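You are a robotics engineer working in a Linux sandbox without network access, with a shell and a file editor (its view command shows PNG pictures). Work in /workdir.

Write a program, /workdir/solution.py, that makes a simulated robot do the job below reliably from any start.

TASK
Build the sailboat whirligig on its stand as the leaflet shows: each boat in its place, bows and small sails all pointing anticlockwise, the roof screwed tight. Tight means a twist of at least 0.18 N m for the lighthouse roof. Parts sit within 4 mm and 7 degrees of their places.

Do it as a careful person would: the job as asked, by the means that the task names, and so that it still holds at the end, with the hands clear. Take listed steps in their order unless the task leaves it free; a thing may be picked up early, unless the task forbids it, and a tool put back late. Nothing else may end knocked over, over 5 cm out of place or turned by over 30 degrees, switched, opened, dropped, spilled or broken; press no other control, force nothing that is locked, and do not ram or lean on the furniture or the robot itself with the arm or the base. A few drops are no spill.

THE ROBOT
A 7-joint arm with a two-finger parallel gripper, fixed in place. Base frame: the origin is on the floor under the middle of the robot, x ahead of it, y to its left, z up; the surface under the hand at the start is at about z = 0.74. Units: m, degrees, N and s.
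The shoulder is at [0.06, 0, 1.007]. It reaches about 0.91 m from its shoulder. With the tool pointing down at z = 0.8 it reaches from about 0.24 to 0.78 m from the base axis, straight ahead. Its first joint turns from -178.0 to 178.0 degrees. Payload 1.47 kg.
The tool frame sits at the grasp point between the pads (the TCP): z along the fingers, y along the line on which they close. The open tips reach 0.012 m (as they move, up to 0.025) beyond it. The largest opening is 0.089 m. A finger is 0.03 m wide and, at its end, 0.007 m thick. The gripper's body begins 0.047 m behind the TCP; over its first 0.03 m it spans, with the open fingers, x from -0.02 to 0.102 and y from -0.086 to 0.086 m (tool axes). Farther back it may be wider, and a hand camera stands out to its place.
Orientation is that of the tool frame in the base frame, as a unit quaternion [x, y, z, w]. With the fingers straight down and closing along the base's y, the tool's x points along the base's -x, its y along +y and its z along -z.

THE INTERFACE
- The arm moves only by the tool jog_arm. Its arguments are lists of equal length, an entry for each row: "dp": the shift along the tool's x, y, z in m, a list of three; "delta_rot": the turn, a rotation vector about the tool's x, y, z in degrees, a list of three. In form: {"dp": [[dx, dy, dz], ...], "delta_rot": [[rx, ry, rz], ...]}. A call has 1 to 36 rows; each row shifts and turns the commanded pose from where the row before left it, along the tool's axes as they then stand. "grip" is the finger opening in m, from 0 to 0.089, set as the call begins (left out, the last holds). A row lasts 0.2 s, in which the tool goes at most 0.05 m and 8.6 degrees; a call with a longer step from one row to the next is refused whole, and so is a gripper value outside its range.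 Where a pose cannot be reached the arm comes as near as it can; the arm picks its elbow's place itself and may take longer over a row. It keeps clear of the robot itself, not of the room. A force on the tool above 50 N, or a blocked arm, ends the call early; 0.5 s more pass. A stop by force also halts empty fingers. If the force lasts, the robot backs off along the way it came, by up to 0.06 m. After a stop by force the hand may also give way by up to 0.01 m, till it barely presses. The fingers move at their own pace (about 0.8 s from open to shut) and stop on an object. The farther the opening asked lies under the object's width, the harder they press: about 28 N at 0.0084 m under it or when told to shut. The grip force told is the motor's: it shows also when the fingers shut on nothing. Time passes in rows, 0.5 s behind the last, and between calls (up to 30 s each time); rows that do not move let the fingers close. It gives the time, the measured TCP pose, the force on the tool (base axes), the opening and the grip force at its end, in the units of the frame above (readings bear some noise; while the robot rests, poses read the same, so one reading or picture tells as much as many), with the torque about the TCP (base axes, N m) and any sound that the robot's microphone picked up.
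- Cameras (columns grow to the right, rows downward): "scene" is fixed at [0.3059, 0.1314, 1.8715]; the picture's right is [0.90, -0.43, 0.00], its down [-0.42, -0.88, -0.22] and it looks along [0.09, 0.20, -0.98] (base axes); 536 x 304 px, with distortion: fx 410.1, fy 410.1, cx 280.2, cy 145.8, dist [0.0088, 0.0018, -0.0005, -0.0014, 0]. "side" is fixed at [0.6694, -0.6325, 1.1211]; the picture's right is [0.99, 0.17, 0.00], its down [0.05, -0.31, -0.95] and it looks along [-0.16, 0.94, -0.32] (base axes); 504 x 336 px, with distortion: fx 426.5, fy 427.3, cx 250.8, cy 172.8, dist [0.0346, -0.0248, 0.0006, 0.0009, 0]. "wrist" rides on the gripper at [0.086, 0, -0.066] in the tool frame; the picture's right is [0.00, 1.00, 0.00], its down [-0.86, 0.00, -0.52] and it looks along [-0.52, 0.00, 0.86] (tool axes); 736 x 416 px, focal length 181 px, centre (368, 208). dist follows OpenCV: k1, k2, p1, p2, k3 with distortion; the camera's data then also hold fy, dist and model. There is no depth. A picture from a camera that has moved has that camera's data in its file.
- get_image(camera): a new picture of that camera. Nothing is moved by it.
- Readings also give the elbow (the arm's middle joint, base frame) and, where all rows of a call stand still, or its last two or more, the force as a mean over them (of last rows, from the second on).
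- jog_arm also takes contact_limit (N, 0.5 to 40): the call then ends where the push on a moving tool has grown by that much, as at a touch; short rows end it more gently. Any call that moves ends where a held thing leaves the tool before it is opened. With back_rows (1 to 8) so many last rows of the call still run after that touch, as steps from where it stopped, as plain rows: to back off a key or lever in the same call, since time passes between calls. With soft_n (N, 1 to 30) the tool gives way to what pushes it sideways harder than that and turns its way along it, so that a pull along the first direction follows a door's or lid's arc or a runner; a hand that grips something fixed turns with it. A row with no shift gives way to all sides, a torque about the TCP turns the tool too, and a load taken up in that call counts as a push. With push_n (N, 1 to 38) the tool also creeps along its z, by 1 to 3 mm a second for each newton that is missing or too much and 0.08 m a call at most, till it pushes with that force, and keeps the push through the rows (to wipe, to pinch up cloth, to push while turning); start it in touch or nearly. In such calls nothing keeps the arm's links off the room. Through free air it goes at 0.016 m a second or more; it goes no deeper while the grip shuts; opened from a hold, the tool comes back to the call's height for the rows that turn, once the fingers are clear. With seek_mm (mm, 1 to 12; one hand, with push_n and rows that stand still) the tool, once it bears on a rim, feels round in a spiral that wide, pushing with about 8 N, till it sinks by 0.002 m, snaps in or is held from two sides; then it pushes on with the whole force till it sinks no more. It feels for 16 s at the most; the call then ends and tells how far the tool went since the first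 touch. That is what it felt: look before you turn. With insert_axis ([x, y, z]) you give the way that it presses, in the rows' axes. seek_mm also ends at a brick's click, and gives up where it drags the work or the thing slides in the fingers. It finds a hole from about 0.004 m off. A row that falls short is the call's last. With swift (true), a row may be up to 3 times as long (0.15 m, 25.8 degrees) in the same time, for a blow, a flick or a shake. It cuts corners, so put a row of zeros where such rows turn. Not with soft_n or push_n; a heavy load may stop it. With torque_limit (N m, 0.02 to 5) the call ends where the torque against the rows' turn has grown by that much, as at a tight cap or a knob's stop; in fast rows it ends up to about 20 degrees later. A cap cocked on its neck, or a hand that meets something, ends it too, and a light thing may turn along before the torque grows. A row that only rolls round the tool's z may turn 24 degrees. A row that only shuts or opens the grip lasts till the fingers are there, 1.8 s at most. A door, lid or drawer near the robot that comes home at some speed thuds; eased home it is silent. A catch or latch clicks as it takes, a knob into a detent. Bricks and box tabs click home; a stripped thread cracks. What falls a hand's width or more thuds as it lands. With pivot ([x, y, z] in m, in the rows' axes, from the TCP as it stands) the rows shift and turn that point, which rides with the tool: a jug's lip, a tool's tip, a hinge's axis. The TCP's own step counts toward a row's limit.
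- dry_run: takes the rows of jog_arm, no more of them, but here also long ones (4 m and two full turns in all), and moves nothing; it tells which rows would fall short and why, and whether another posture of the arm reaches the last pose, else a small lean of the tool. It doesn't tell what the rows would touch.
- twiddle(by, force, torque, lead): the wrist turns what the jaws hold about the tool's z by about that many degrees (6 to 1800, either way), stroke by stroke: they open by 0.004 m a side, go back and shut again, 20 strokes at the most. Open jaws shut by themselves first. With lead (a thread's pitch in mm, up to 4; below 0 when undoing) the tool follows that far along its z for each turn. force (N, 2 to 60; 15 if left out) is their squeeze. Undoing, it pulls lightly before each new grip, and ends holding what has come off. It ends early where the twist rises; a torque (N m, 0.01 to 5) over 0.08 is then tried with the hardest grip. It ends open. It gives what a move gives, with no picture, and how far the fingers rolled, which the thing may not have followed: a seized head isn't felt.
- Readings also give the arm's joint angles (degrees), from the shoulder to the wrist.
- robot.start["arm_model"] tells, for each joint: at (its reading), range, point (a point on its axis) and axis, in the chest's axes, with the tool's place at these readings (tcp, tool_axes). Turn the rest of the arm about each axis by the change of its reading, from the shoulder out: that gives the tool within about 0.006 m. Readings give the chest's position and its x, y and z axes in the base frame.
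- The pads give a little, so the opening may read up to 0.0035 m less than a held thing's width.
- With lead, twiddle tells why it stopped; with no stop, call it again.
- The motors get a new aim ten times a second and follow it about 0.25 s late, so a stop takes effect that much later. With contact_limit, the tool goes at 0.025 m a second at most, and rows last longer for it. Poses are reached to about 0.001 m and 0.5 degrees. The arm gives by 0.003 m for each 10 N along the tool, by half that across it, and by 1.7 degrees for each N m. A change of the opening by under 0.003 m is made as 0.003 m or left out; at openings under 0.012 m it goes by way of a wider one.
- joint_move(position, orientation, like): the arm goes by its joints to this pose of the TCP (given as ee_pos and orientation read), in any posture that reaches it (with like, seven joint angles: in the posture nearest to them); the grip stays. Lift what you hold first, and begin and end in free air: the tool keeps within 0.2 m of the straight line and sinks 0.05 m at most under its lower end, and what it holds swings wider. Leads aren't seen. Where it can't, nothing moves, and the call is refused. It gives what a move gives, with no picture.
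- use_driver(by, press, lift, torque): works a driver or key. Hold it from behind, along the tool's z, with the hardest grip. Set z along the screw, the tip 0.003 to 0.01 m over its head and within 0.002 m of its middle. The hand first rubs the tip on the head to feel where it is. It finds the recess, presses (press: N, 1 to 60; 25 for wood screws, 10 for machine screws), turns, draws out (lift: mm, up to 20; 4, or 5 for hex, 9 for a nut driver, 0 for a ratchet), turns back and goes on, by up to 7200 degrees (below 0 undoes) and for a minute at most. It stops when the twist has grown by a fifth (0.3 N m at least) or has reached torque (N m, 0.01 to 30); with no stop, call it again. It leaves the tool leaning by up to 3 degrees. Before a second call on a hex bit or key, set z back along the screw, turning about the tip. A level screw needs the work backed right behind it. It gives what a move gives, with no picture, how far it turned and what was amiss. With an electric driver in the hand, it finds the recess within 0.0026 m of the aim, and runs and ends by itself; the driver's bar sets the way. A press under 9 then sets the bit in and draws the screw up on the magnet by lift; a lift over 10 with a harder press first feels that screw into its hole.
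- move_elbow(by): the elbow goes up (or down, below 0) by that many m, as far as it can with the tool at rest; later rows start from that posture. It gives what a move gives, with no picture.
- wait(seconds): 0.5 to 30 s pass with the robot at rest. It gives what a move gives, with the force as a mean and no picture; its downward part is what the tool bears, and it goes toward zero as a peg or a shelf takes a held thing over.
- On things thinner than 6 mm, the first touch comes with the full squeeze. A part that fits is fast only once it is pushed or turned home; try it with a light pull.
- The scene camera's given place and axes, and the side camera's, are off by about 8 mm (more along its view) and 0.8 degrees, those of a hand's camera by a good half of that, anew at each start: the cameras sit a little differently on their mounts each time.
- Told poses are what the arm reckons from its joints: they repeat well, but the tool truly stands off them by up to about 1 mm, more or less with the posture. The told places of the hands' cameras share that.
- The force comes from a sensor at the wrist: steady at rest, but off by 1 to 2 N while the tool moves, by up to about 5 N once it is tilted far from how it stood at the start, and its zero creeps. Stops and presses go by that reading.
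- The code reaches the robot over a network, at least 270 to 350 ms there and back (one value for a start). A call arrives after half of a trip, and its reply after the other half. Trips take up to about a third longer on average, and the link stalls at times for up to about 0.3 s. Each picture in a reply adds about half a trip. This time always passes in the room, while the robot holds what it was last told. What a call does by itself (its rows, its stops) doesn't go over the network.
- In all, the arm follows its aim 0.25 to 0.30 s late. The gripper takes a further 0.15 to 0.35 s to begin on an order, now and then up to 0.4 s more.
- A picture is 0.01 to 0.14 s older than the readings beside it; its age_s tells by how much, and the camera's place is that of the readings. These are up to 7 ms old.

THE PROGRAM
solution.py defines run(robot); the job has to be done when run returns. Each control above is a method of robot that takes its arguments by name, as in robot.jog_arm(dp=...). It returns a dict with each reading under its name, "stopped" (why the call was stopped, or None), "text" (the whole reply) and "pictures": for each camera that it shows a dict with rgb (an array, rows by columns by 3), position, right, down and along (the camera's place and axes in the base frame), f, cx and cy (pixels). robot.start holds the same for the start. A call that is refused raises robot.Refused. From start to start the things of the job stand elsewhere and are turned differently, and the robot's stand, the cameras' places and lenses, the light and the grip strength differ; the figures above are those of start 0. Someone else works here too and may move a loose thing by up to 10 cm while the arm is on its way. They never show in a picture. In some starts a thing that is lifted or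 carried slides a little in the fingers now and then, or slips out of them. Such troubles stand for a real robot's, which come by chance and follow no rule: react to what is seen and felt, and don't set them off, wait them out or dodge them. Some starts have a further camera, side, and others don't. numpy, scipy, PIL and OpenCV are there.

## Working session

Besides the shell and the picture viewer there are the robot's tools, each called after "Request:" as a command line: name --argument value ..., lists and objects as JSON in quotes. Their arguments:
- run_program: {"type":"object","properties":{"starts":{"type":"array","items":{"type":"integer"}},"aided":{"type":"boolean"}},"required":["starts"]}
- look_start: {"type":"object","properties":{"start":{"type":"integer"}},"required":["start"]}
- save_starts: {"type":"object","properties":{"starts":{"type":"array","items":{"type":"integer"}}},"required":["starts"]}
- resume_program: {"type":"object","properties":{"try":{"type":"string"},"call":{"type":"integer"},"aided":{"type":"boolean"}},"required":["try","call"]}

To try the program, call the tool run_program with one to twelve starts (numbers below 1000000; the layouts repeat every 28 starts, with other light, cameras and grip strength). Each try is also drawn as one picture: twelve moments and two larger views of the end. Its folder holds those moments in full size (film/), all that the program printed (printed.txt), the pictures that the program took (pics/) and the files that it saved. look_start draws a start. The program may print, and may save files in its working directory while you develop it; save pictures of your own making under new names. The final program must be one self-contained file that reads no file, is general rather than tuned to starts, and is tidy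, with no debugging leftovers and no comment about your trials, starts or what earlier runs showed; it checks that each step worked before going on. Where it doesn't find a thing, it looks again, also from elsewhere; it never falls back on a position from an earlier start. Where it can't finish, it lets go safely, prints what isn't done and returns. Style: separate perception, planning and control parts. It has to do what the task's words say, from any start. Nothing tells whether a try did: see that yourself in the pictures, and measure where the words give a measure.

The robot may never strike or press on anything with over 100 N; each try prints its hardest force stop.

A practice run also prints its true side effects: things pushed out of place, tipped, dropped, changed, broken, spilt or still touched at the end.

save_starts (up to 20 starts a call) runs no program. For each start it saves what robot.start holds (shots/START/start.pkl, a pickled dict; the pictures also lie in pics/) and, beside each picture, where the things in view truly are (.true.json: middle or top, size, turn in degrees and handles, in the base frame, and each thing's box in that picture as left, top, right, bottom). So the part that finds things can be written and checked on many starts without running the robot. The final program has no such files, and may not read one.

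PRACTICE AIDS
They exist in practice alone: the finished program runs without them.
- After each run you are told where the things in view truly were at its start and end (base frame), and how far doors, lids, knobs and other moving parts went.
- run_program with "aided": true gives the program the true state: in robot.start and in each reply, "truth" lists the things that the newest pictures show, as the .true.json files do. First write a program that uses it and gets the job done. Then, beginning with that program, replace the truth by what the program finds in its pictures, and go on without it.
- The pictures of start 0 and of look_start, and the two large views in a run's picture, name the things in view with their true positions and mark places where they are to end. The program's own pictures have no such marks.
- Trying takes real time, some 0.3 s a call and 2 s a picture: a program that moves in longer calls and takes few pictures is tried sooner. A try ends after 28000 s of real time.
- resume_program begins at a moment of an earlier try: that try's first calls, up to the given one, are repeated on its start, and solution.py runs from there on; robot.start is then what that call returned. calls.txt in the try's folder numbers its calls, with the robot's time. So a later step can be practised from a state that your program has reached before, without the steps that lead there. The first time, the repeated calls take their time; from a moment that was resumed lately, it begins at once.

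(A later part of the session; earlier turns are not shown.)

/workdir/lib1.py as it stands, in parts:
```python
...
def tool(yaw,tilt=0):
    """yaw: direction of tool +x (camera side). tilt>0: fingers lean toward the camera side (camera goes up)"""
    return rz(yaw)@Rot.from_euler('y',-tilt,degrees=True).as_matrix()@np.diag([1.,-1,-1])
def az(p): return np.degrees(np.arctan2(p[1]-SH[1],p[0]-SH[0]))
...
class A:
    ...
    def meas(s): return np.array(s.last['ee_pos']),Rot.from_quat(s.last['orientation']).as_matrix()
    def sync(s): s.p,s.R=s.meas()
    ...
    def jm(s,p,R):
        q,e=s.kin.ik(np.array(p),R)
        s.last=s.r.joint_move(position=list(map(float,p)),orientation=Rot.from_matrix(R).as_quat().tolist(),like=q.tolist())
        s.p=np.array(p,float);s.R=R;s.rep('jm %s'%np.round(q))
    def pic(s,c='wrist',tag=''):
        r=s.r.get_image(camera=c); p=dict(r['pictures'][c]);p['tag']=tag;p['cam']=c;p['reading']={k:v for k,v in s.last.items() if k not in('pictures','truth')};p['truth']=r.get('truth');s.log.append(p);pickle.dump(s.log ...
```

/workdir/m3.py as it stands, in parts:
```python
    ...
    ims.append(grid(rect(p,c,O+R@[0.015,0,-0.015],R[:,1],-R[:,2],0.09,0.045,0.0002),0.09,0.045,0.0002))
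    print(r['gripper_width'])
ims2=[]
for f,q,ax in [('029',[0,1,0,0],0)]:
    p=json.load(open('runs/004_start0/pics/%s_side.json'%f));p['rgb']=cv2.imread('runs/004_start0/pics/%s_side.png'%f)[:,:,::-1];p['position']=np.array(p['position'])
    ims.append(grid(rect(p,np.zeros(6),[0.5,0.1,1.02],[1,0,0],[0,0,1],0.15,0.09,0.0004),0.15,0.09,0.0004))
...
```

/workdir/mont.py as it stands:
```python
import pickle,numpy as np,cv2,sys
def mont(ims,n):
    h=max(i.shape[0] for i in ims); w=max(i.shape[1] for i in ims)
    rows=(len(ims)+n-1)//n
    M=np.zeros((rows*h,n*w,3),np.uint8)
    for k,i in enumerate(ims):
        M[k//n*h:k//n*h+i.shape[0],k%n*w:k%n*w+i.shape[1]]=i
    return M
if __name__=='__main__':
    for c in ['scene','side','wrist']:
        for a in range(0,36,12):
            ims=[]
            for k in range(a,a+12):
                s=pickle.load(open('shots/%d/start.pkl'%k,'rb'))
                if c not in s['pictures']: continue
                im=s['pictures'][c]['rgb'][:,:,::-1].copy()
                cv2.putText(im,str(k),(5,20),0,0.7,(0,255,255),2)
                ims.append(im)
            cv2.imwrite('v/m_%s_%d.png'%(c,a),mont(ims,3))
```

View /workdir/v/a.png

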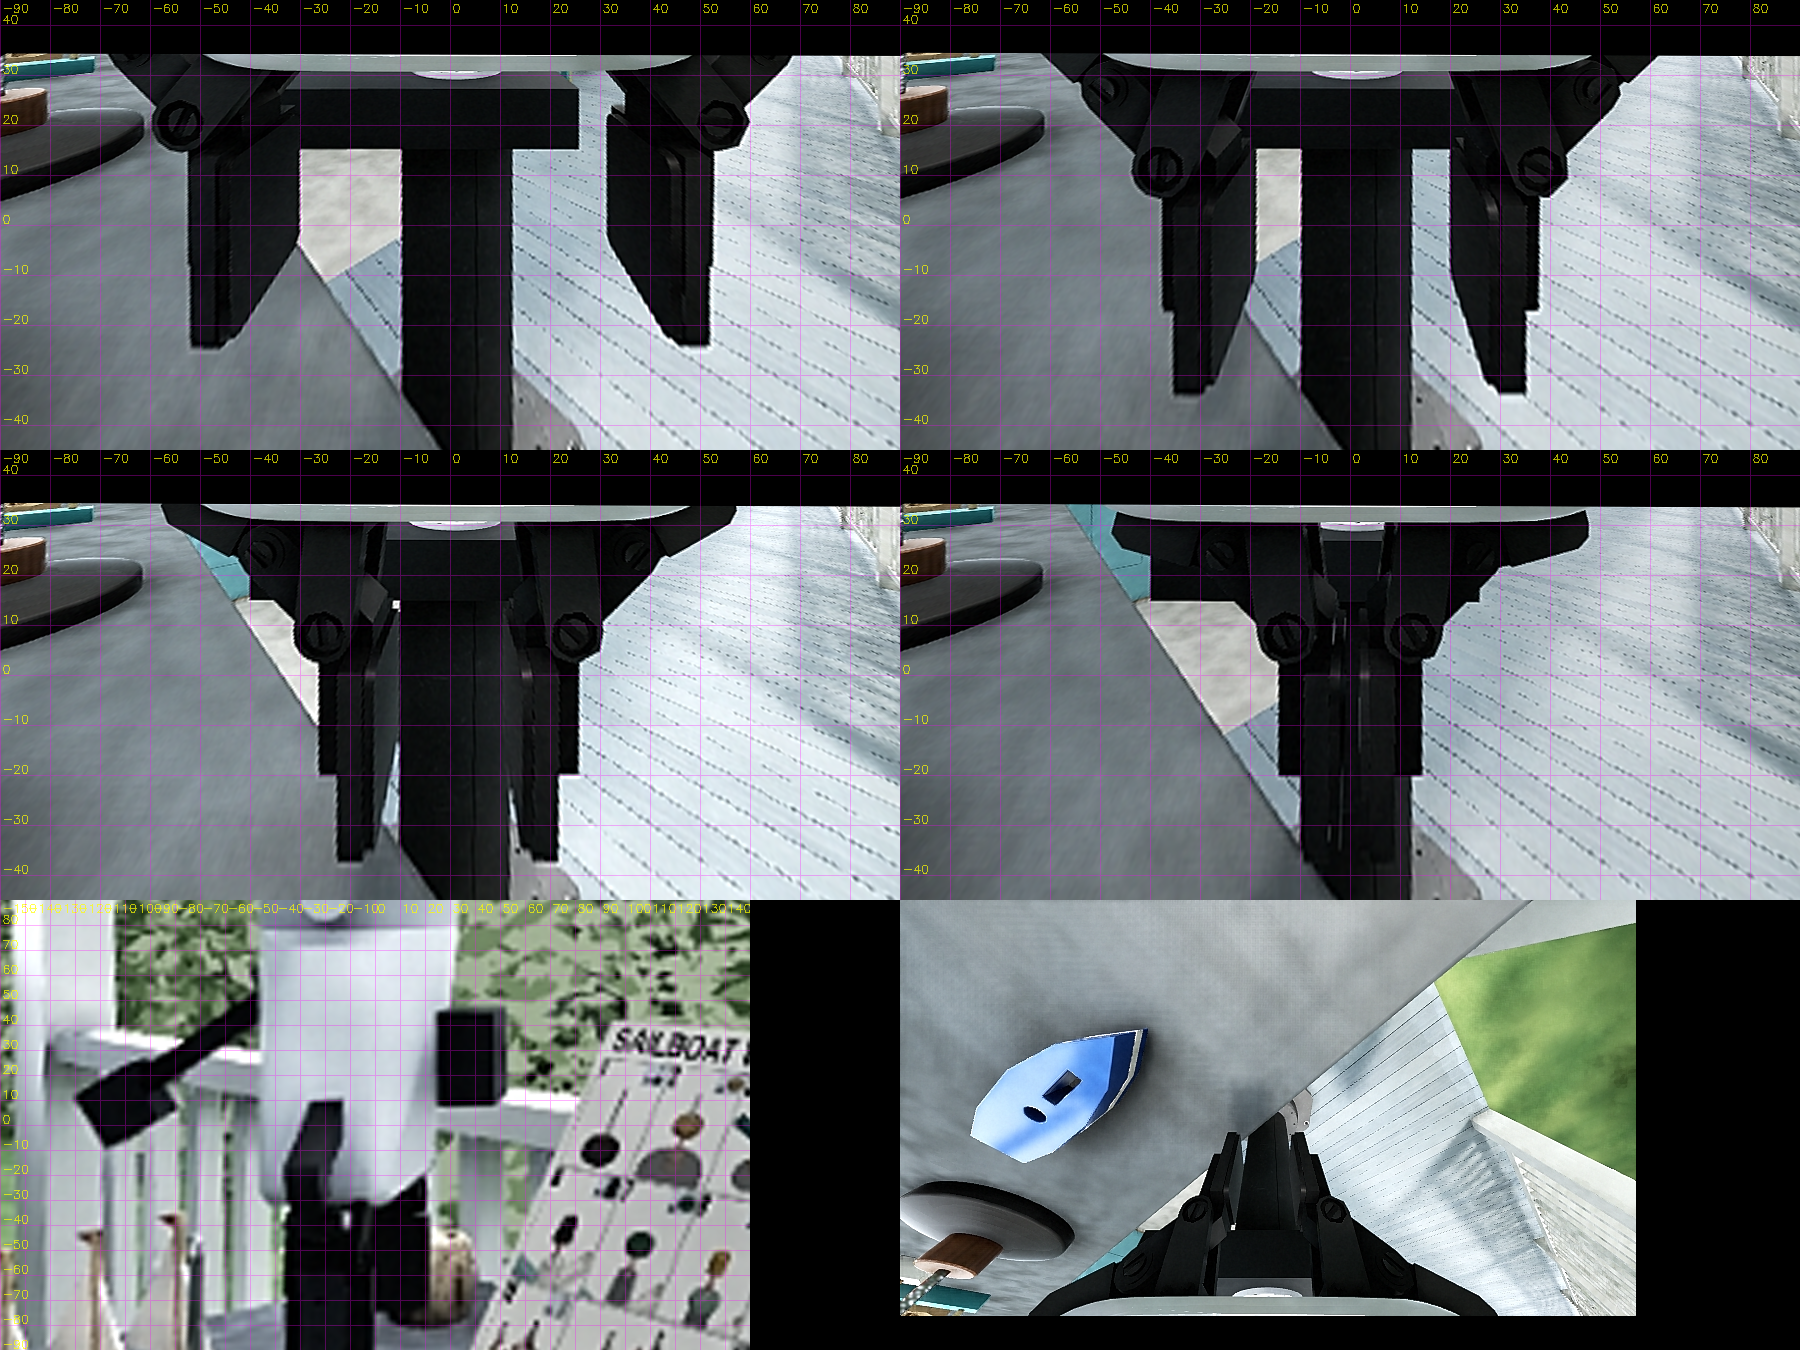

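```bash
mkdir -p /workdir/src; cd /workdir; cat > src/00_head.py <<'EOF'
"""Builds the sailboat whirligig.

The file has five parts: geometry, models of the kit and of the hand, perception,
planning, control, and at the end the job itself. Lengths are in metres, angles in
degrees, and poses are 4 x 4 matrices in the robot's base frame unless noted.
"""
from dataclasses import dataclass, field
from functools import lru_cache
from itertools import product

import cv2
import numpy as np
from scipy.spatial import ConvexHull
from scipy.spatial.transform import Rotation

MM = 0.001
TABLE_Z = 0.74
SHOULDER = np.array([0.06, 0.0, 1.007])
UP = np.array([0.0, 0.0, 1.0])


class Trouble(Exception):
    """A step did not work; the message says what was seen or felt."""


# ======================================================================================
# Geometry
# ======================================================================================

def make_pose(rotation, position):
    pose = np.eye(4)
    pose[:3, :3], pose[:3, 3] = rotation, position
    return pose


def shift(x=0.0, y=0.0, z=0.0):
    return make_pose(np.eye(3), (x, y, z))


def turn(axis, degrees):
    i, j = {"x": (1, 2), "y": (2, 0), "z": (0, 1)}[axis]
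    cos, sin = np.cos(np.radians(degrees)), np.sin(np.radians(degrees))
    pose = np.eye(4)
    pose[i, i], pose[i, j], pose[j, i], pose[j, j] = cos, -sin, sin, cos
    return pose


def twist(vector):
    """The pose for a rotation vector (radians) followed by a shift."""
    return make_pose(Rotation.from_rotvec(vector[:3]).as_matrix(), vector[3:])


def inverse(pose):
    return make_pose(pose[:3, :3].T, -pose[:3, :3].T @ pose[:3, 3])


def apply(pose, points):
    return np.asarray(points) @ pose[:3, :3].T + pose[:3, 3]


def unit(vectors):
    return vectors / np.maximum(np.linalg.norm(vectors, axis=-1, keepdims=True), 1e-12)


def wrap(degrees):
    return (degrees + 180.0) % 360.0 - 180.0


def heading(pose):
    return np.degrees(np.arctan2(pose[1, 0], pose[0, 0]))


def tilt_of(pose):
    return np.degrees(np.arccos(np.clip(pose[2, 2], -1.0, 1.0)))


def rotation_between(first, second):
    """The rotation vector (degrees, axes of first) that leads from first to second."""
    return Rotation.from_matrix(first[:3, :3].T @ second[:3, :3]).as_rotvec(degrees=True)


def gap(first, second):
    """Distance between the origins of two poses, seen from above."""
    return np.linalg.norm(first[:2, 3] - second[:2, 3])


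def bearing(point):
    return np.degrees(np.arctan2(point[1] - SHOULDER[1], point[0] - SHOULDER[0]))


def radius(point):
    return np.hypot(point[0] - SHOULDER[0], point[1] - SHOULDER[1])


def polar(direction, distance, z):
    """A pose at a bearing and distance from the shoulder, its x axis pointing outward."""
    return shift(*SHOULDER[:2], z) @ turn("z", direction) @ shift(distance)


def upright(x, y, z, yaw=0.0):
    return shift(x, y, z) @ turn("z", yaw)


FINGERS_DOWN = turn("x", 180)
EOF
cat > src/10_models.py <<'EOF'


# ======================================================================================
# Models of the kit and of the hand (dimensions in millimetres)
# ======================================================================================

class Shape:
    """A rigid thing: the edges a camera sees, convex solids, and points on its surface."""

    def __init__(self):
        self.points = np.zeros((0, 3))
        self.tangents = np.zeros((0, 3))
        self.weights = np.zeros(0)
        self.cones = []
        self.solids = []
        self.skin = np.zeros((0, 3))

    def _add(self, points, tangents, weight):
        self.points = np.vstack([self.points, points * MM])
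        self.tangents = np.vstack([self.tangents, tangents])
        self.weights = np.append(self.weights, np.full(len(points), weight))

    def line(self, corners, weight=1.0, spacing=3.0):
        corners = np.array(corners, float)
        for start, end in zip(corners, corners[1:]):
            count = max(1, round(np.linalg.norm(end - start) / spacing))
            along = (np.arange(count)[:, None] + 1.0) / (count + 1)
            self._add(start + along * (end - start), np.tile(unit(end - start), (count, 1)), weight)
        return self

    def loop(self, outline, z, weight=1.0, spacing=3.0):
        return self.line([(x, y, z) for x, y in outline + outline[:1]], weight, spacing)

    def ring(self, r, z, x=0.0, weight=1.0):
        angle = np.linspace(0, 2 * np.pi, int(np.clip(2 * r, 16, 80)), endpoint=False)
        cos, sin, zero = np.cos(angle), np.sin(angle), 0 * angle
        self._add(np.c_[x + r * cos, r * sin, z + zero], np.c_[-sin, cos, zero], weight)
        return self

    def solid(self, corners):
        corners = np.array(corners, float) * MM
        planes = np.unique(ConvexHull(corners).equations.round(7), axis=0)
        self.solids.append(planes)
        low, high = corners.min(0), corners.max(0)
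        counts = np.ceil((high - low) / (4 * MM)).astype(int) + 1
        grid = np.stack(np.meshgrid(*map(np.linspace, low, high, counts)), -1).reshape(-1, 3)
        depth = (grid @ planes[:, :3].T + planes[:, 3]).max(1)
        self.skin = np.vstack([self.skin, corners, grid[(depth < 0.3 * MM) & (depth > -3 * MM)]])
        return self

    def prism(self, outline, bottom, top):
        return self.solid([(x, y, z) for x, y in outline for z in (bottom, top)])

    def cone(self, r0, z0, r1, z1, x=0.0, weight=1.0):
        """A truncated cone; its outline in a picture depends on where the camera is."""
        self.cones.append((np.array([r0, z0, r1, z1, x]) * MM, weight))
        angle = np.linspace(0, 2 * np.pi, 24 if r0 > 6 else 8, endpoint=False)
        return self.solid([(x + r * np.cos(a), r * np.sin(a), z)
                           for r, z in ((r0, z0), (r1, z1)) for a in angle])

    def edges_from(self, eye):
        """Edge points, their directions and weights, for a camera at eye (own frame)."""
        found = [(self.points, self.tangents, self.weights)]
        for (r0, z0, r1, z1, x), weight in self.cones:
            away = np.hypot(eye[0] - x, eye[1])
            cosine = (r0 + (r1 - r0) * (eye[2] - z0) / (z1 - z0)) / max(away, 1e-6)
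            if abs(cosine) > 0.97 or weight == 0:
                continue
            count = int(np.clip((z1 - z0) / (3 * MM), 2, 24))
            along = (np.arange(count)[:, None] + 0.5) / count
            for side in (-1, 1):
                angle = np.arctan2(eye[1], eye[0] - x) + side * np.arccos(cosine)
                out = np.array([np.cos(angle), np.sin(angle), 0.0])
                low, high = r0 * out + (x, 0, z0), r1 * out + (x, 0, z1)
                found.append((low + along * (high - low), np.tile(unit(high - low), (count, 1)),
                              np.full(count, weight)))
        return [np.concatenate(column) for column in zip(*found)]

    def hides(self, points, eye, margin):
        """Which points (own frame) lie behind this shape, grown by margin, seen from eye."""
        hidden = np.zeros(len(points), bool)
        for planes in self.solids:
            outside = points @ planes[:, :3].T + planes[:, 3] - margin
            rate = (eye - points) @ planes[:, :3].T
            crossing = -outside / np.where(np.abs(rate) < 1e-12, 1e-12, rate)
            enter = np.where(rate < 0, crossing, 0.0).max(1)
            leave = np.where(rate >= 0, crossing, 1.0).min(1)
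            hidden |= np.maximum(enter, 0.0) < np.minimum(leave, 1.0)
        return hidden


def rectangle(x0, x1, half_width):
    return [(x0, -half_width), (x1, -half_width), (x1, half_width), (x0, half_width)]


def circle(r):
    return [(r * np.cos(a), r * np.sin(a)) for a in np.linspace(0, 2 * np.pi, 32, endpoint=False)]


HULL_OUTLINE = [(-45, -12.5), (-21, -18), (15, -18), (44, -12), (67.5, 0),
                (44, 12), (15, 18), (-21, 18), (-45, 12.5)]
MAINSAIL = [(-58, 21), (-3, 21), (-3, 116)]
JIB = [(3, 21), (38, 21), (3, 96)]
FLAG = [(-3, 117), (-3, 128), (-21, 122.5)]


def drilled_cone(foot, top, height):
    shape = Shape().cone(foot, 0, top, height).ring(top, height).ring(4.5, height, weight=2)
    return shape.ring(foot, 0, weight=0.3)


def roof_shape():
    shape = Shape().cone(20, 0, 20, 10).cone(20, 10, 3, 28).cone(5, 32, 2.5, 39)
    return shape.ring(20, 10).ring(20, 0, weight=0.3).ring(2.5, 39).ring(5, 32, weight=0.5)


def stand_shape():
    shape = Shape().cone(65, 0, 65, 12, weight=0.3).cone(20, 12, 20, 40, weight=0.3)
    shape.cone(4, 40, 4, 186).ring(3, 188, weight=2)
    return shape.ring(65, 12, weight=0.5).ring(20, 40)


def arm_shape(notch_on_top):
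    shape = Shape()
    for end in (-1, 1):
        shape.prism(rectangle(14.5 * end, 140 * end, 14), 0, 18)
        shape.line([(14.5 * end, -14, 18), (140 * end, -14, 18), (140 * end, 14, 18),
                    (14.5 * end, 14, 18)], spacing=4)
        shape.cone(4, 18, 4, 33, x=122 * end).ring(4, 33, x=122 * end)
        if notch_on_top:
            shape.line([(14.5 * end, -14, 18), (14.5 * end, 14, 18)], weight=0.5)
        shape.line([(-14.5, 14 * end, 9 if notch_on_top else 18),
                    (14.5, 14 * end, 9 if notch_on_top else 18)])
    bottom, top = (0, 9) if notch_on_top else (9, 18)
    return shape.prism(rectangle(-14.5, 14.5, 14), bottom, top).ring(4.5, top, weight=2)


def hull_shape():
    shape = Shape().prism(HULL_OUTLINE, 0, 24).loop(HULL_OUTLINE, 24, weight=0.6)
    return shape.ring(5, 24, weight=2).loop(rectangle(13.8, 38.2, 3.2), 24, weight=2, spacing=2)


def sail_shape():
    shape = Shape()
    mast, tab = [(-3, 14), (3, 14), (3, 128), (-3, 128)], [(-11.5, 0), (11.5, 0), (11.5, 21), (-11.5, 21)]
    for outline, half, weight in ((MAINSAIL, 2, 1), (JIB, 2, 1), (mast, 2.5, 1), (FLAG, 1, 1), (tab, 2.5, 0)):
        shape.solid([(x, y, z) for x, z in outline for y in (-half, half)])
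        for y in (-half, half) if weight else ():
            shape.line([(x, y, z) for x, z in outline + outline[:1]], spacing=4)
        for x, z in outline if weight else ():
            shape.line([(x, -half, z), (x, half, z)], spacing=1.5)
    return shape


def fingertip(opening):
    """How far the tips reach beyond the TCP: the fingers ride on a linkage."""
    return -0.0299 + np.sqrt(0.055 ** 2 - (opening / 2 - 0.009) ** 2)


def hand_boxes(opening):
    """The hand as boxes (low and high corner, tool frame); the first two are the tips."""
    half, tip = opening / 2 / MM, fingertip(opening) / MM
    boxes = []
    for x, thick, z0, z1 in ((15, 7, tip - 17, tip), (16, 11, tip - 38, tip - 17),
                             (16, 19, tip - 52, tip - 38), (16, 36, tip - 70, tip - 52)):
        boxes += [((-x, half, z0), (x, half + thick, z1)), ((-x, -half - thick, z0), (x, -half, z1))]
    knuckle = min(half + 56, 87)
    boxes += [((-12, -knuckle, -100), (12, knuckle, tip - 62)),
              ((-28, -54, -75), (28, 54, -47)),
              ((-39, -54, -175), (39, 54, -75)),
              ((-63, -22, -120), (-30, 22, -78)),
              ((70, -18, -100), (108, 18, -58)),
              ((30, -8, -130), (80, 8, -85)),
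              ((-50, -50, -290), (50, 50, -175))]
    return np.array(boxes) * MM


@lru_cache(maxsize=None)
def hand_shape(opening_mm):
    """The fingers and the palm, which hide things from the hand camera."""
    shape = Shape()
    for low, high in hand_boxes(opening_mm * MM)[:10]:
        shape.solids.append(np.vstack([np.c_[np.eye(3), -high], np.c_[-np.eye(3), low]]))
    return shape
EOF
cat > src/20_fit.py <<'EOF'


# ======================================================================================
# Perception
# ======================================================================================

CAMERA_MOUNT = shift(0.0865, 0, -0.067) @ turn("y", -31.16) @ turn("z", 90)
ON_TABLE = (0, 0, 5.0, 8.0, 8.0, 0)


@dataclass(eq=False)
class Body:
    """A shape with a pose; while it is held, the pose is given in the tool frame.

    play is how far a fit may turn it (degrees) and shift it (mm) about and along the
    x, y and z axes of the frame pivot, which is given in the body's own frame.
    """
    shape: Shape
    pose: np.ndarray
    play: tuple = ON_TABLE
    held: bool = False
    pivot: np.ndarray = field(default_factory=lambda: np.eye(4))

    def pose_in(self, view):
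        return view.tool @ self.pose if self.held else self.pose


class HandCamera:
    """Holds the estimate of how the camera truly sits, relative to its told pose."""

    def __init__(self):
        self.error = np.zeros(6)


class View:
    """One picture of the hand camera."""

    def __init__(self, picture, camera, opening):
        axes = np.column_stack([picture["right"], picture["down"], picture["along"]])
        self.told = make_pose(Rotation.from_matrix(axes).as_matrix(), picture["position"])
        self.tool = self.told @ inverse(CAMERA_MOUNT)
        self.camera, self.hand = camera, hand_shape(round(opening / MM))
        self.focal = picture["f"]
        self.centre = np.array([picture["cx"], picture["cy"]]) - 0.5
        self.image = cv2.GaussianBlur(np.asarray(picture["rgb"], np.float32), (0, 0), 0.6)
        self.size = np.array(self.image.shape[1::-1])

    @property
    def pose(self):
        return self.told @ twist(self.camera.error)

    def project(self, points):
        local = apply(inverse(self.pose), points)
        return self.centre + self.focal * local[..., :2] / np.maximum(local[..., 2:], 1e-3)

    def sees(self, points, others=()):
        """Which points are in the picture and hidden neither by the hand nor by others."""
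        pixels, eye = self.project(points), self.pose[:3, 3]
        seen = ((pixels > 4) & (pixels < self.size - 5)).all(-1)
        for shape, pose in [(self.hand, self.tool)] + [(b.shape, b.pose_in(self)) for b in others]:
            back = inverse(pose)
            seen[seen] = ~shape.hides(apply(back, points[seen]), apply(back, eye), 1.2 * MM)
        return seen

    def edges_of(self, body, others=()):
        """The visible edge points of a body: places, pixels, pixel normals and weights."""
        pose = body.pose_in(self)
        eye = apply(inverse(pose), self.pose[:3, 3])
        points, tangents, weights = body.shape.edges_from(eye)
        seen = ~body.shape.hides(points, eye, -0.25 * MM)
        points, tangents = apply(pose, points), tangents @ pose[:3, :3].T
        seen[seen] = self.sees(points[seen], [b for b in others if b is not body])
        points, pixels = points[seen], self.project(points[seen])
        along = unit(self.project(points + 0.5 * MM * tangents[seen]) - pixels)
        return points, pixels, along[:, ::-1] * (1, -1), weights[seen]

    def sample(self, pixels, image=None):
        pixels = np.asarray(pixels, np.float32)
        return cv2.remap(self.image if image is None else image, pixels[..., 0], pixels[..., 1],
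                         cv2.INTER_LINEAR, borderMode=cv2.BORDER_REPLICATE)

    def find_edges(self, pixels, normals, reach):
        """For each pixel, the offset along its normal to the likeliest edge, and its contrast."""
        steps = np.arange(-reach - 2.0, reach + 2.01, 0.5)
        profile = self.sample(pixels[:, None] + steps[:, None] * normals[:, None])
        slope = np.linalg.norm(profile[:, 2:] - profile[:, :-2], axis=2)
        before, middle, after = slope[:, :-2], slope[:, 1:-1], slope[:, 2:]
        merit = np.sqrt(middle) * np.exp(-0.5 * (steps[2:-2] / (0.6 * reach)) ** 2)
        merit *= (middle >= before) & (middle > after)
        pick = np.arange(len(pixels)), merit.argmax(1)
        bend = np.minimum(before[pick] - 2 * middle[pick] + after[pick], -1e-6)
        offset = steps[2:-2][pick[1]] + np.clip(0.25 * (before[pick] - after[pick]) / bend, -0.5, 0.5)
        return offset, middle[pick] * (merit[pick] > 0)


def contrast_weight(contrast):
    return np.clip((contrast - 2.0) / 10.0, 0.0, 1.0)


def play_of(body):
    return np.r_[np.radians(body.play[:3]), np.array(body.play[3:]) * MM]


def fit(bodies, views, others=(), reaches=(4, 3, 2, 1.5, 1.5), calibrate=False):
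    """Moves the bodies (and the camera's mount) until their edges lie on those in the views."""
    camera, everything = views[0].camera, list(bodies) + list(others)
    mount_play = np.r_[np.radians([0.8] * 3), [6 * MM] * 3] * calibrate
    play = np.concatenate([play_of(body) for body in bodies] + [mount_play])
    free, moved = play > 0, np.r_[np.zeros(6 * len(bodies)), camera.error]
    for reach in reaches:
        rows, offsets, weights = [np.zeros((0, len(play)))], [np.zeros(0)], [np.zeros(0)]
        for view, (index, body) in product(views, enumerate(bodies)):
            points, pixels, normals, weight = view.edges_of(body, everything)
            if len(points) < 5:
                continue
            offset, contrast = view.find_edges(pixels, normals, reach)
            local = apply(inverse(view.pose), points)
            pull = np.c_[normals, -(normals * local[:, :2]).sum(1) / local[:, 2]] * view.focal / local[:, 2:]
            frame = body.pose_in(view) @ body.pivot
            pull_own = pull @ view.pose[:3, :3].T @ frame[:3, :3]
            row = np.zeros((len(points), len(play)))
            row[:, 6 * index:6 * index + 6] = np.c_[np.cross(apply(inverse(frame), points), pull_own), pull_own]
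            row[:, -6:] = -np.c_[np.cross(local, pull), pull]
            rows.append(row)
            offsets.append(offset)
            weights.append(weight * contrast_weight(contrast))
        rows, offsets, weights = np.vstack(rows)[:, free], np.concatenate(offsets), np.concatenate(weights)
        step, stiffness = np.zeros(len(play)), 1 / play[free] ** 2
        for scale in (0.6, 0.4, 0.3, 0.3):
            trust = weights / (1 + ((offsets - rows @ step[free]) / (scale * reach)) ** 2) ** 2
            step[free] = np.linalg.solve(rows.T * trust @ rows + np.diag(stiffness),
                                         rows.T @ (trust * offsets) - stiffness * moved[free])
        moved += step
        camera.error = moved[-6:].copy()
        for index, body in enumerate(bodies):
            body.pose = body.pose @ body.pivot @ twist(step[6 * index:6 * index + 6]) @ inverse(body.pivot)


def support(body, views, others=()):
    """The share of a body's visible edges that the views bear out (0 if too few are visible)."""
    agreed = total = 0.0
    for view in views:
        points, pixels, normals, weight = view.edges_of(body, others)
        if len(points) >= 5:
            offset, contrast = view.find_edges(pixels, normals, 1.5)
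            agreed += (weight * contrast_weight(contrast) * np.exp(-0.5 * (offset / 0.8) ** 2)).sum()
            total += weight.sum()
    return agreed / max(total, 15.0)
EOF
cat > dv.py <<'EOF'
import glob,pickle,cv2,numpy as np
for f in sorted(glob.glob('/workdir/src/*.py')): exec(compile(open(f).read(),f,'exec'))
from mont import mont
def load(run): return pickle.load(open(glob.glob('/workdir/runs/%s*/log.pkl'%run)[0],'rb'))
def mkviews(L,cam): 
    V=[]
    for p in L:
        v=View(p,cam,p['reading']['gripper_width']);v.rgb=p['rgb'];v.tag=p['tag'];V.append(v)
    return V
def overlay(v,bodies,others=(),z=4,size=None,pad=12):
    E=[v.edges_of(b,list(bodies)+list(others)) for b in bodies];px=np.vstack([e[1] for e in E])
    if len(px)==0: return np.zeros((50,50,3),np.uint8)
    lo=np.maximum(px.min(0)-pad,0).astype(int);hi=np.minimum(px.max(0)+pad,v.size).astype(int)
    if size: z=size/max(hi-lo)
    im=cv2.resize(np.ascontiguousarray(v.rgb[lo[1]:hi[1],lo[0]:hi[0],::-1]),None,fx=z,fy=z,interpolation=cv2.INTER_CUBIC)
    for p in px: cv2.circle(im,tuple(np.round(((p-lo+0.5)*z-0.5)*4).astype(int)),4,(255,0,255),-1,cv2.LINE_AA,2)
    return im
def label(im,t): 
    im=np.ascontiguousarray(im);cv2.putText(im,t,(3,14),0,0.5,(0,0,0),3);cv2.putText(im,t,(3,14),0,0.5,(0,255,255),1);return im
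np.set_printoptions(suppress=True,precision=4,linewidth=200)
EOF
cat > t1.py <<'EOF'
from dv import *
import time
L=load('005');cam=HandCamera();V=mkviews(L,cam)
for v,p in zip(V[:6],L): print(inverse(make_pose(Rotation.from_quat(p['reading']['orientation']).as_matrix(),p['reading']['ee_pos']))@v.tool if 0 else (v.tool[:3,3]-p['reading']['ee_pos'])*1000, rotation_between(make_pose(Rotation.from_quat(p['reading']['orientation']).as_matrix(),[0,0,0]),v.tool))
cam.error=np.load('c9.npy')
H=hull_shape()
B={'white':Body(drilled_cone(26,21,45),upright(.6565,.1376,.74)),'black':Body(drilled_cone(22,17,35),upright(.606,.269,.74)),'gallery':Body(drilled_cone(27,27,9),upright(.603,.396,.74)),
'bead':Body(drilled_cone(15,15,22),upright(.502,.499,.74)),'roof':Body(roof_shape(),upright(.548,.346,.74)),'stand':Body(stand_shape(),upright(.315,.274,.74)),
'teal':Body(arm_shape(True),upright(.1655,.5853,.74,45)),'blue':Body(H,upright(.469,.105,.74,-57)@shift(-.0115)),'red':Body(H,upright(.492,.392,.74,44)@shift(-.0115)),
'sail0':Body(sail_shape(),upright(.045,.603,.746,-26)@shift(.01)),'sail2':Body(sail_shape(),upright(.107,.729,.746,-26)@shift(.01)),'sail3':Body(sail_shape(),upright(.138,.791,.746,-26)@shift(.01))}
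t=time.time()
fit(list(B.values())[:9],V[:24],calibrate=True);print(time.time()-t,np.degrees(cam.error[:3]),cam.error[3:]*1000)
np.save('c9b.npy',cam.error)
ims=[]
for n,idx in dict(white=[9,10,1],black=[11,12,21],gallery=[13,14],bead=[15,16],roof=[11,21,13,14],stand=[17,18,19,20,21,23],teal=[22,23],blue=[6,7,8],sail0=[26,27,24],sail2=[25,22],sail3=[22]).items():
    for i in idx:
        b=Body(B[n].shape,B[n].pose.copy());fit([b],[V[i]]);print(n,i,(b.pose-B[n].pose)[:3,3]*1000,round(heading(b.pose)-heading(B[n].pose),2),round(support(b,[V[i]]),2))
        ims.append(label(overlay(V[i],[b],size=300),'%s %d'%(n,i)))
cv2.imwrite('v/a.png',mont(ims,6))
EOF
python3 t1.py
```

```text
[-0.0994  0.2443  0.0684] [-0.0063  0.01   -0.0324]
[-0.3966  0.3799 -0.0602] [0.092  0.0429 0.0266]
[ 0.1218  0.5308 -0.3258] [0.0057 0.0865 0.0002]
[ 0.0188  0.0345 -0.0771] [-0.0435  0.0627  0.0413]
[0.0332 0.0482 0.1988] [-0.1368 -0.0307  0.0564]
[-0.3265  0.0478 -0.0928] [0.0449 0.0376 0.0473]
2.6778759956359863 [ 0.0747 -0.2854  0.0864] [1.7649 0.892  7.9822]
white 9 [-0.1836  0.0767  0.    ] -0.0 0.59
white 10 [-0.1074  0.1701  0.    ] -0.0 0.56
white 1 [-0.2464 -0.0941  0.    ] 0.0 0.65
black 11 [-0.1291  0.4472  0.    ] 0.0 0.76
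black 12 [-0.379   0.0622  0.    ] 0.0 0.72
black 21 [-0.2988  0.1764  0.    ] 0.0 0.86
gallery 13 [0.0473 0.2403 0.    ] 0.0 0.86
gallery 14 [0.0623 0.1814 0.    ] 0.0 0.83
bead 15 [ 0.0475 -0.037   0.    ] -0.0 0.92
bead 16 [0.0568 0.2146 0.    ] -0.0 0.93
roof 11 [-0.4643  0.5143  0.    ] 0.0 0.84
roof 21 [0.2497 0.1116 0.    ] 0.0 0.78
roof 13 [-0.079  0.08   0.   ] 0.0 0.65
roof 14 [-0.0821 -0.4169  0.    ] 0.0 0.73
stand 17 [0.0845 0.2767 0.    ] 0.0 0.88
stand 18 [-0.0866 -0.2358  0.    ] 0.0 0.87
stand 19 [-0.0058 -0.1768  0.    ] 0.0 0.89
stand 20 [-0.1172  0.0476  0.    ] 0.0 0.87
stand 21 [-0.3046  0.2486  0.    ] -0.0 0.8
stand 23 [0.3464 0.2317 0.    ] -0.0 0.85
teal 22 [0.0762 0.1517 0.    ] 0.01 0.93
teal 23 [-0.0338  0.4164  0.    ] -0.03 0.92
blue 6 [-0.2428  0.2706  0.    ] 0.03 0.92
blue 7 [-0.3486  0.4685  0.    ] -0.01 0.92
blue 8 [-0.3653  0.3963  0.    ] -0.43 0.89
sail0 26 [ 1.394  -1.3155  0.    ] -6.01 0.77
sail0 27 [ 1.1536 -0.7068  0.    ] -1.19 0.85
sail0 24 [ 2.118  -1.4789  0.    ] -1.1 0.75
sail2 25 [ 1.6024 -1.5848  0.    ] -1.93 0.69
sail2 22 [ 1.5624 -1.7785  0.    ] -1.74 0.7
sail3 22 [ 0.9812 -0.5961  0.    ] -1.57 0.68
```

View /workdir/v/a.png

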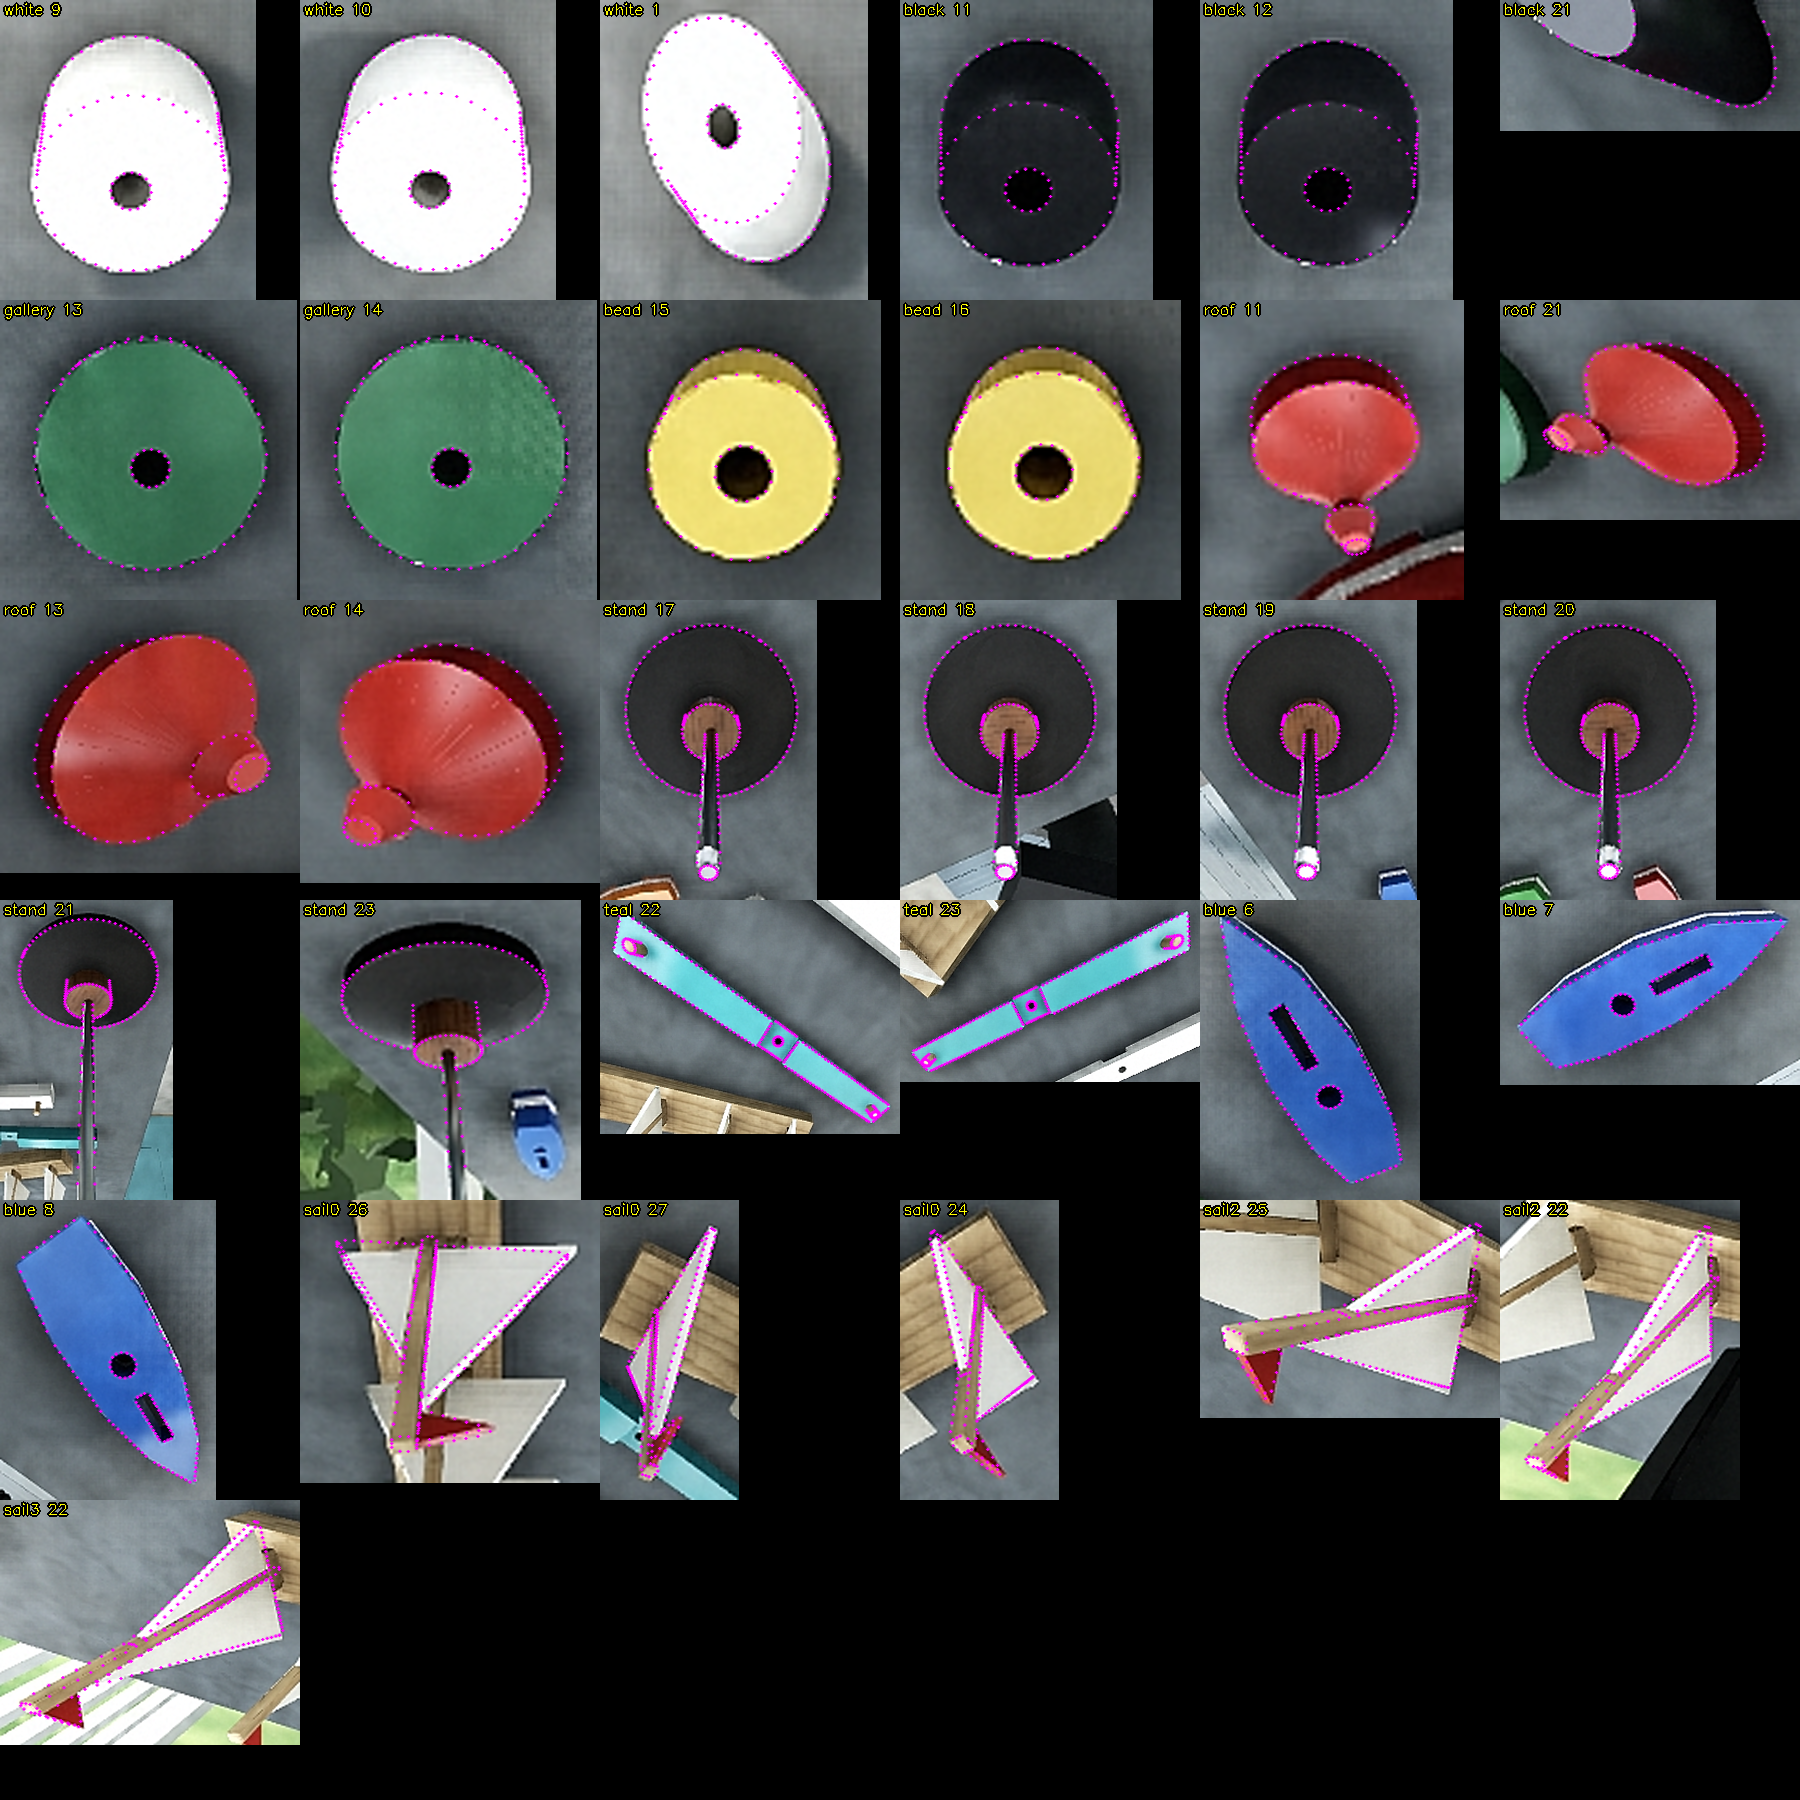

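```bash
cd /workdir; sed -i 's/MAINSAIL = .*/MAINSAIL = [(-60, 22), (-3, 22), (-3, 116)]/; s/^JIB = .*/JIB = [(3, 22), (36, 22), (3, 96)]/' src/10_models.py
cat > build.py <<'EOF'
import sys,glob
parts=sorted(glob.glob('/workdir/src/*.py'))
extra=sys.argv[1:]
open('/workdir/solution.py','w').write(''.join(open(f).read() for f in parts+extra))
EOF
mkdir -p exp; cat lib1.py | sed -e 's/^def wrap.*//' > exp/lib1x.py
cat > exp/common.py <<'EOF'

import pickle
np.set_printoptions(suppress=True,precision=4,linewidth=200)
SH_={'brass bearing disc':drilled_cone(28,28,8),'white tower piece':drilled_cone(26,22,45),'black tower piece':drilled_cone(22,17,35),'gallery disc':drilled_cone(27,27,9),'lantern bead':drilled_cone(15,15,22),'whirligig stand':stand_shape(),'teal cross arm':arm_shape(True),'white cross arm':arm_shape(False)}
for c in ('red','blue','green','orange'): SH_[c+' boat hull']=hull_shape()
class X:
    def __init__(s,robot):
        s.a=A(robot);s.cam=HandCamera();s.B={};s.r=robot
        for t in robot.start['truth']:
            if t['name'] in SH_:
                c=t['centre'];s.B[t['name'].split()[0]+('arm' if 'arm' in t['name'] else '')]=Body(SH_[t['name']],upright(c[0],c[1],t['foot_top_z'][0],t['yaw'])@shift(-0.0115 if 'hull' in t['name'] else 0))
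    def view(s,tag=''):
        p=s.a.pic(tag=tag);v=View(p,s.cam,s.a.last['gripper_width']);p['err']=s.cam.error.copy();return v
    def go(s,T,**kw): return s.a.go(T[:3,3],T[:3,:3],**kw)
    def travel(s,T,**kw): return s.a.travel(T[:3,3],T[:3,:3],**kw)
    def T(s): return make_pose(s.a.R,s.a.p)
    def M(s): p,R=s.a.meas();return make_pose(R,p)
    def exact(s,T):
        s.a.sync();s.go(T,extra=1,step=0.02)
        s.a.sync();s.go(T,extra=1)
    def calib(s):
        a=s.a;a.go(a.p+[0,0,0.1]);st=s.B['whirligig'].pose[:3,3]
        a.jm(np.r_[st[:2],1.1],tool(az(st)));V=[]
        for y in (-135,-45,45,135):
            s.travel(upright(st[0],st[1],0.97,az(st)+y)@shift(0.03)@FINGERS_DOWN,h=0.97,extra=1);V.append(s.view('cal'))
        near=[b for b in s.B.values() if gap(b.pose,s.B['whirligig'].pose)<0.35]
        fit(near,V,calibrate=True,reaches=(6,4,3,2,1.5,1.5));print('cal',np.degrees(s.cam.error[:3]),s.cam.error[3:]*1000,[round(support(b,V),2) for b in near])
    def pick(s,name,yaw,w,open_,tipz,off=0,tilt=0):
        b=s.B[name]
        G=upright(*b.pose[:2,3],b.pose[2,3]+tipz,yaw)@shift(off)@turn('y',-tilt)@FINGERS_DOWN@shift(0,0,-fingertip(w))
        s.travel(shift(0,0,0.06)@G,grip=open_,extra=1,h=1.02);v=s.view(name);p0=b.pose.copy();fit([b],[v],reaches=(6,4,2,1.5));print(name,'refit',(b.pose-p0)[:3,3]*1000,support(b,[v]))
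        G=b.pose@inverse(p0)@G
        s.a.sync();s.go(G,contact_limit=4,step=0.01);s.go(s.T(),grip=max(w-0.012,0),extra=2);G=s.M()
        b.pose=inverse(G)@b.pose;b.held=True
        s.go(shift(0,0,0.04)@s.T(),extra=2);v=s.view(name+' held');s.heldfit(b,v);return b
    def heldfit(s,b,v):
        p0=b.pose.copy();b.pivot=inverse(b.pose)@shift(0,0,0.018);b.play=(0.5,5,0.5,3,1,3);fit([b],[v],reaches=(5,3,2,1.5))
        s.a.log[-1]['held']=b.pose.copy()
        print('held',b.pose[:3,3]*1000,'d',(b.pose-p0)[:3,3]*1000,rotation_between(p0,b.pose),round(support(b,[v]),2))
    def over(s,b,yaw,z,side=0.0):
        st=s.B['whirligig']
        def target(): 
            T=upright(*st.pose[:2,3],z,0)@inverse(b.pose);return upright(*st.pose[:2,3],z,yaw-heading(T))@inverse(b.pose)
        s.travel(shift(0,0,0.02)@target()@shift(-0.04,side),h=1.0,extra=1);v=s.view('pre');s.heldfit(b,v);p0=st.pose.copy();fit([st],[v],[b]);print('stand',st.pose[:3,3],(st.pose-p0)[:3,3]*1000,support(st,[v],[b]))
        s.exact(target())
    def down(s,d,lim=3,step=0.005):
        r=s.go(shift(0,0,-d)@s.T(),contact_limit=lim,step=step);return bool(r['stopped'])
    def release(s,b,w):
        b.pose=s.M()@b.pose;b.held=False;b.play=ON_TABLE;b.pivot=np.eye(4)
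        s.go(s.T(),grip=w,extra=3);s.go(shift(0,0,1.02-s.a.p[2])@s.T())
EOF
cat > exp/e1.py <<'EOF'
def run(robot):
    x=X(robot);a=x.a;x.calib();st=x.B['whirligig'].pose[:3,3];A0=az(st)
    T=upright(st[0],st[1],0.96,A0)@shift(0.03)@FINGERS_DOWN;x.travel(T,h=0.96)
    for d in [(0.04,0,0),(0,0.04,0),(-0.04,0,0),(0,-0.04,0),(0,0,0.04),(0.001,0,0),(-0.001,0,0)]:
        x.go(shift(*d)@T);x.go(T,extra=1);v=x.view('rep');b=Body(stand_shape(),x.B['whirligig'].pose.copy());fit([b],[v])
        print('REP read',(x.M()-T)[:3,3]*1000,'cam',(v.tool-T)[:3,3]*1000,rotation_between(T,v.tool),'stand',(b.pose-x.B['whirligig'].pose)[:3,3]*1000)
    b=x.pick('brass',az(x.B['brass'].pose[:3,3]),0.056,0.075,0.002)
    x.over(b,A0,0.932);x.down(0.08);x.view('deep');x.release(b,0.07);a.pic('side')
    t=x.B['tealarm'];y=heading(t.pose);y=y if abs(wrap(y-A0))>90 else y+180
    b=x.pick('tealarm',y,0.028,0.045,0.002,off=0.078);x.over(b,A0+135,0.932,0.05);x.down(0.146);x.view('deep');x.release(b,0.04)
    t=x.B['whitearm'];y=heading(t.pose);y=y if abs(wrap(y-A0))>90 else y+180
    b=x.pick('whitearm',y,0.028,0.045,0.002,off=0.078);x.over(b,A0+45,0.932,0.05);x.down(0.146);x.view('deep');x.release(b,0.04);a.pic('side')
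    b=x.pick('white',az(x.B['white'].pose[:3,3]),0.046,0.07,0.03);x.over(b,A0,0.932);x.down(0.09);x.release(b,0.06)
    b=x.pick('black',az(x.B['black'].pose[:3,3]),0.038,0.06,0.018);x.over(b,A0,0.932);x.down(0.09);x.release(b,0.06)
    b=x.pick('gallery',az(x.B['gallery'].pose[:3,3]),0.054,0.075,0.002);x.over(b,A0,0.932);x.down(0.06);x.release(b,0.07)
    b=x.pick('lantern',az(x.B['lantern'].pose[:3,3]),0.03,0.05,0.005);x.over(b,A0,0.932);x.down(0.06);x.release(b,0.05)
    a.pic('side');x.view('end')
EOF
python3 build.py exp/lib1x.py exp/common.py exp/e1.py
```

```text
(no output)
```

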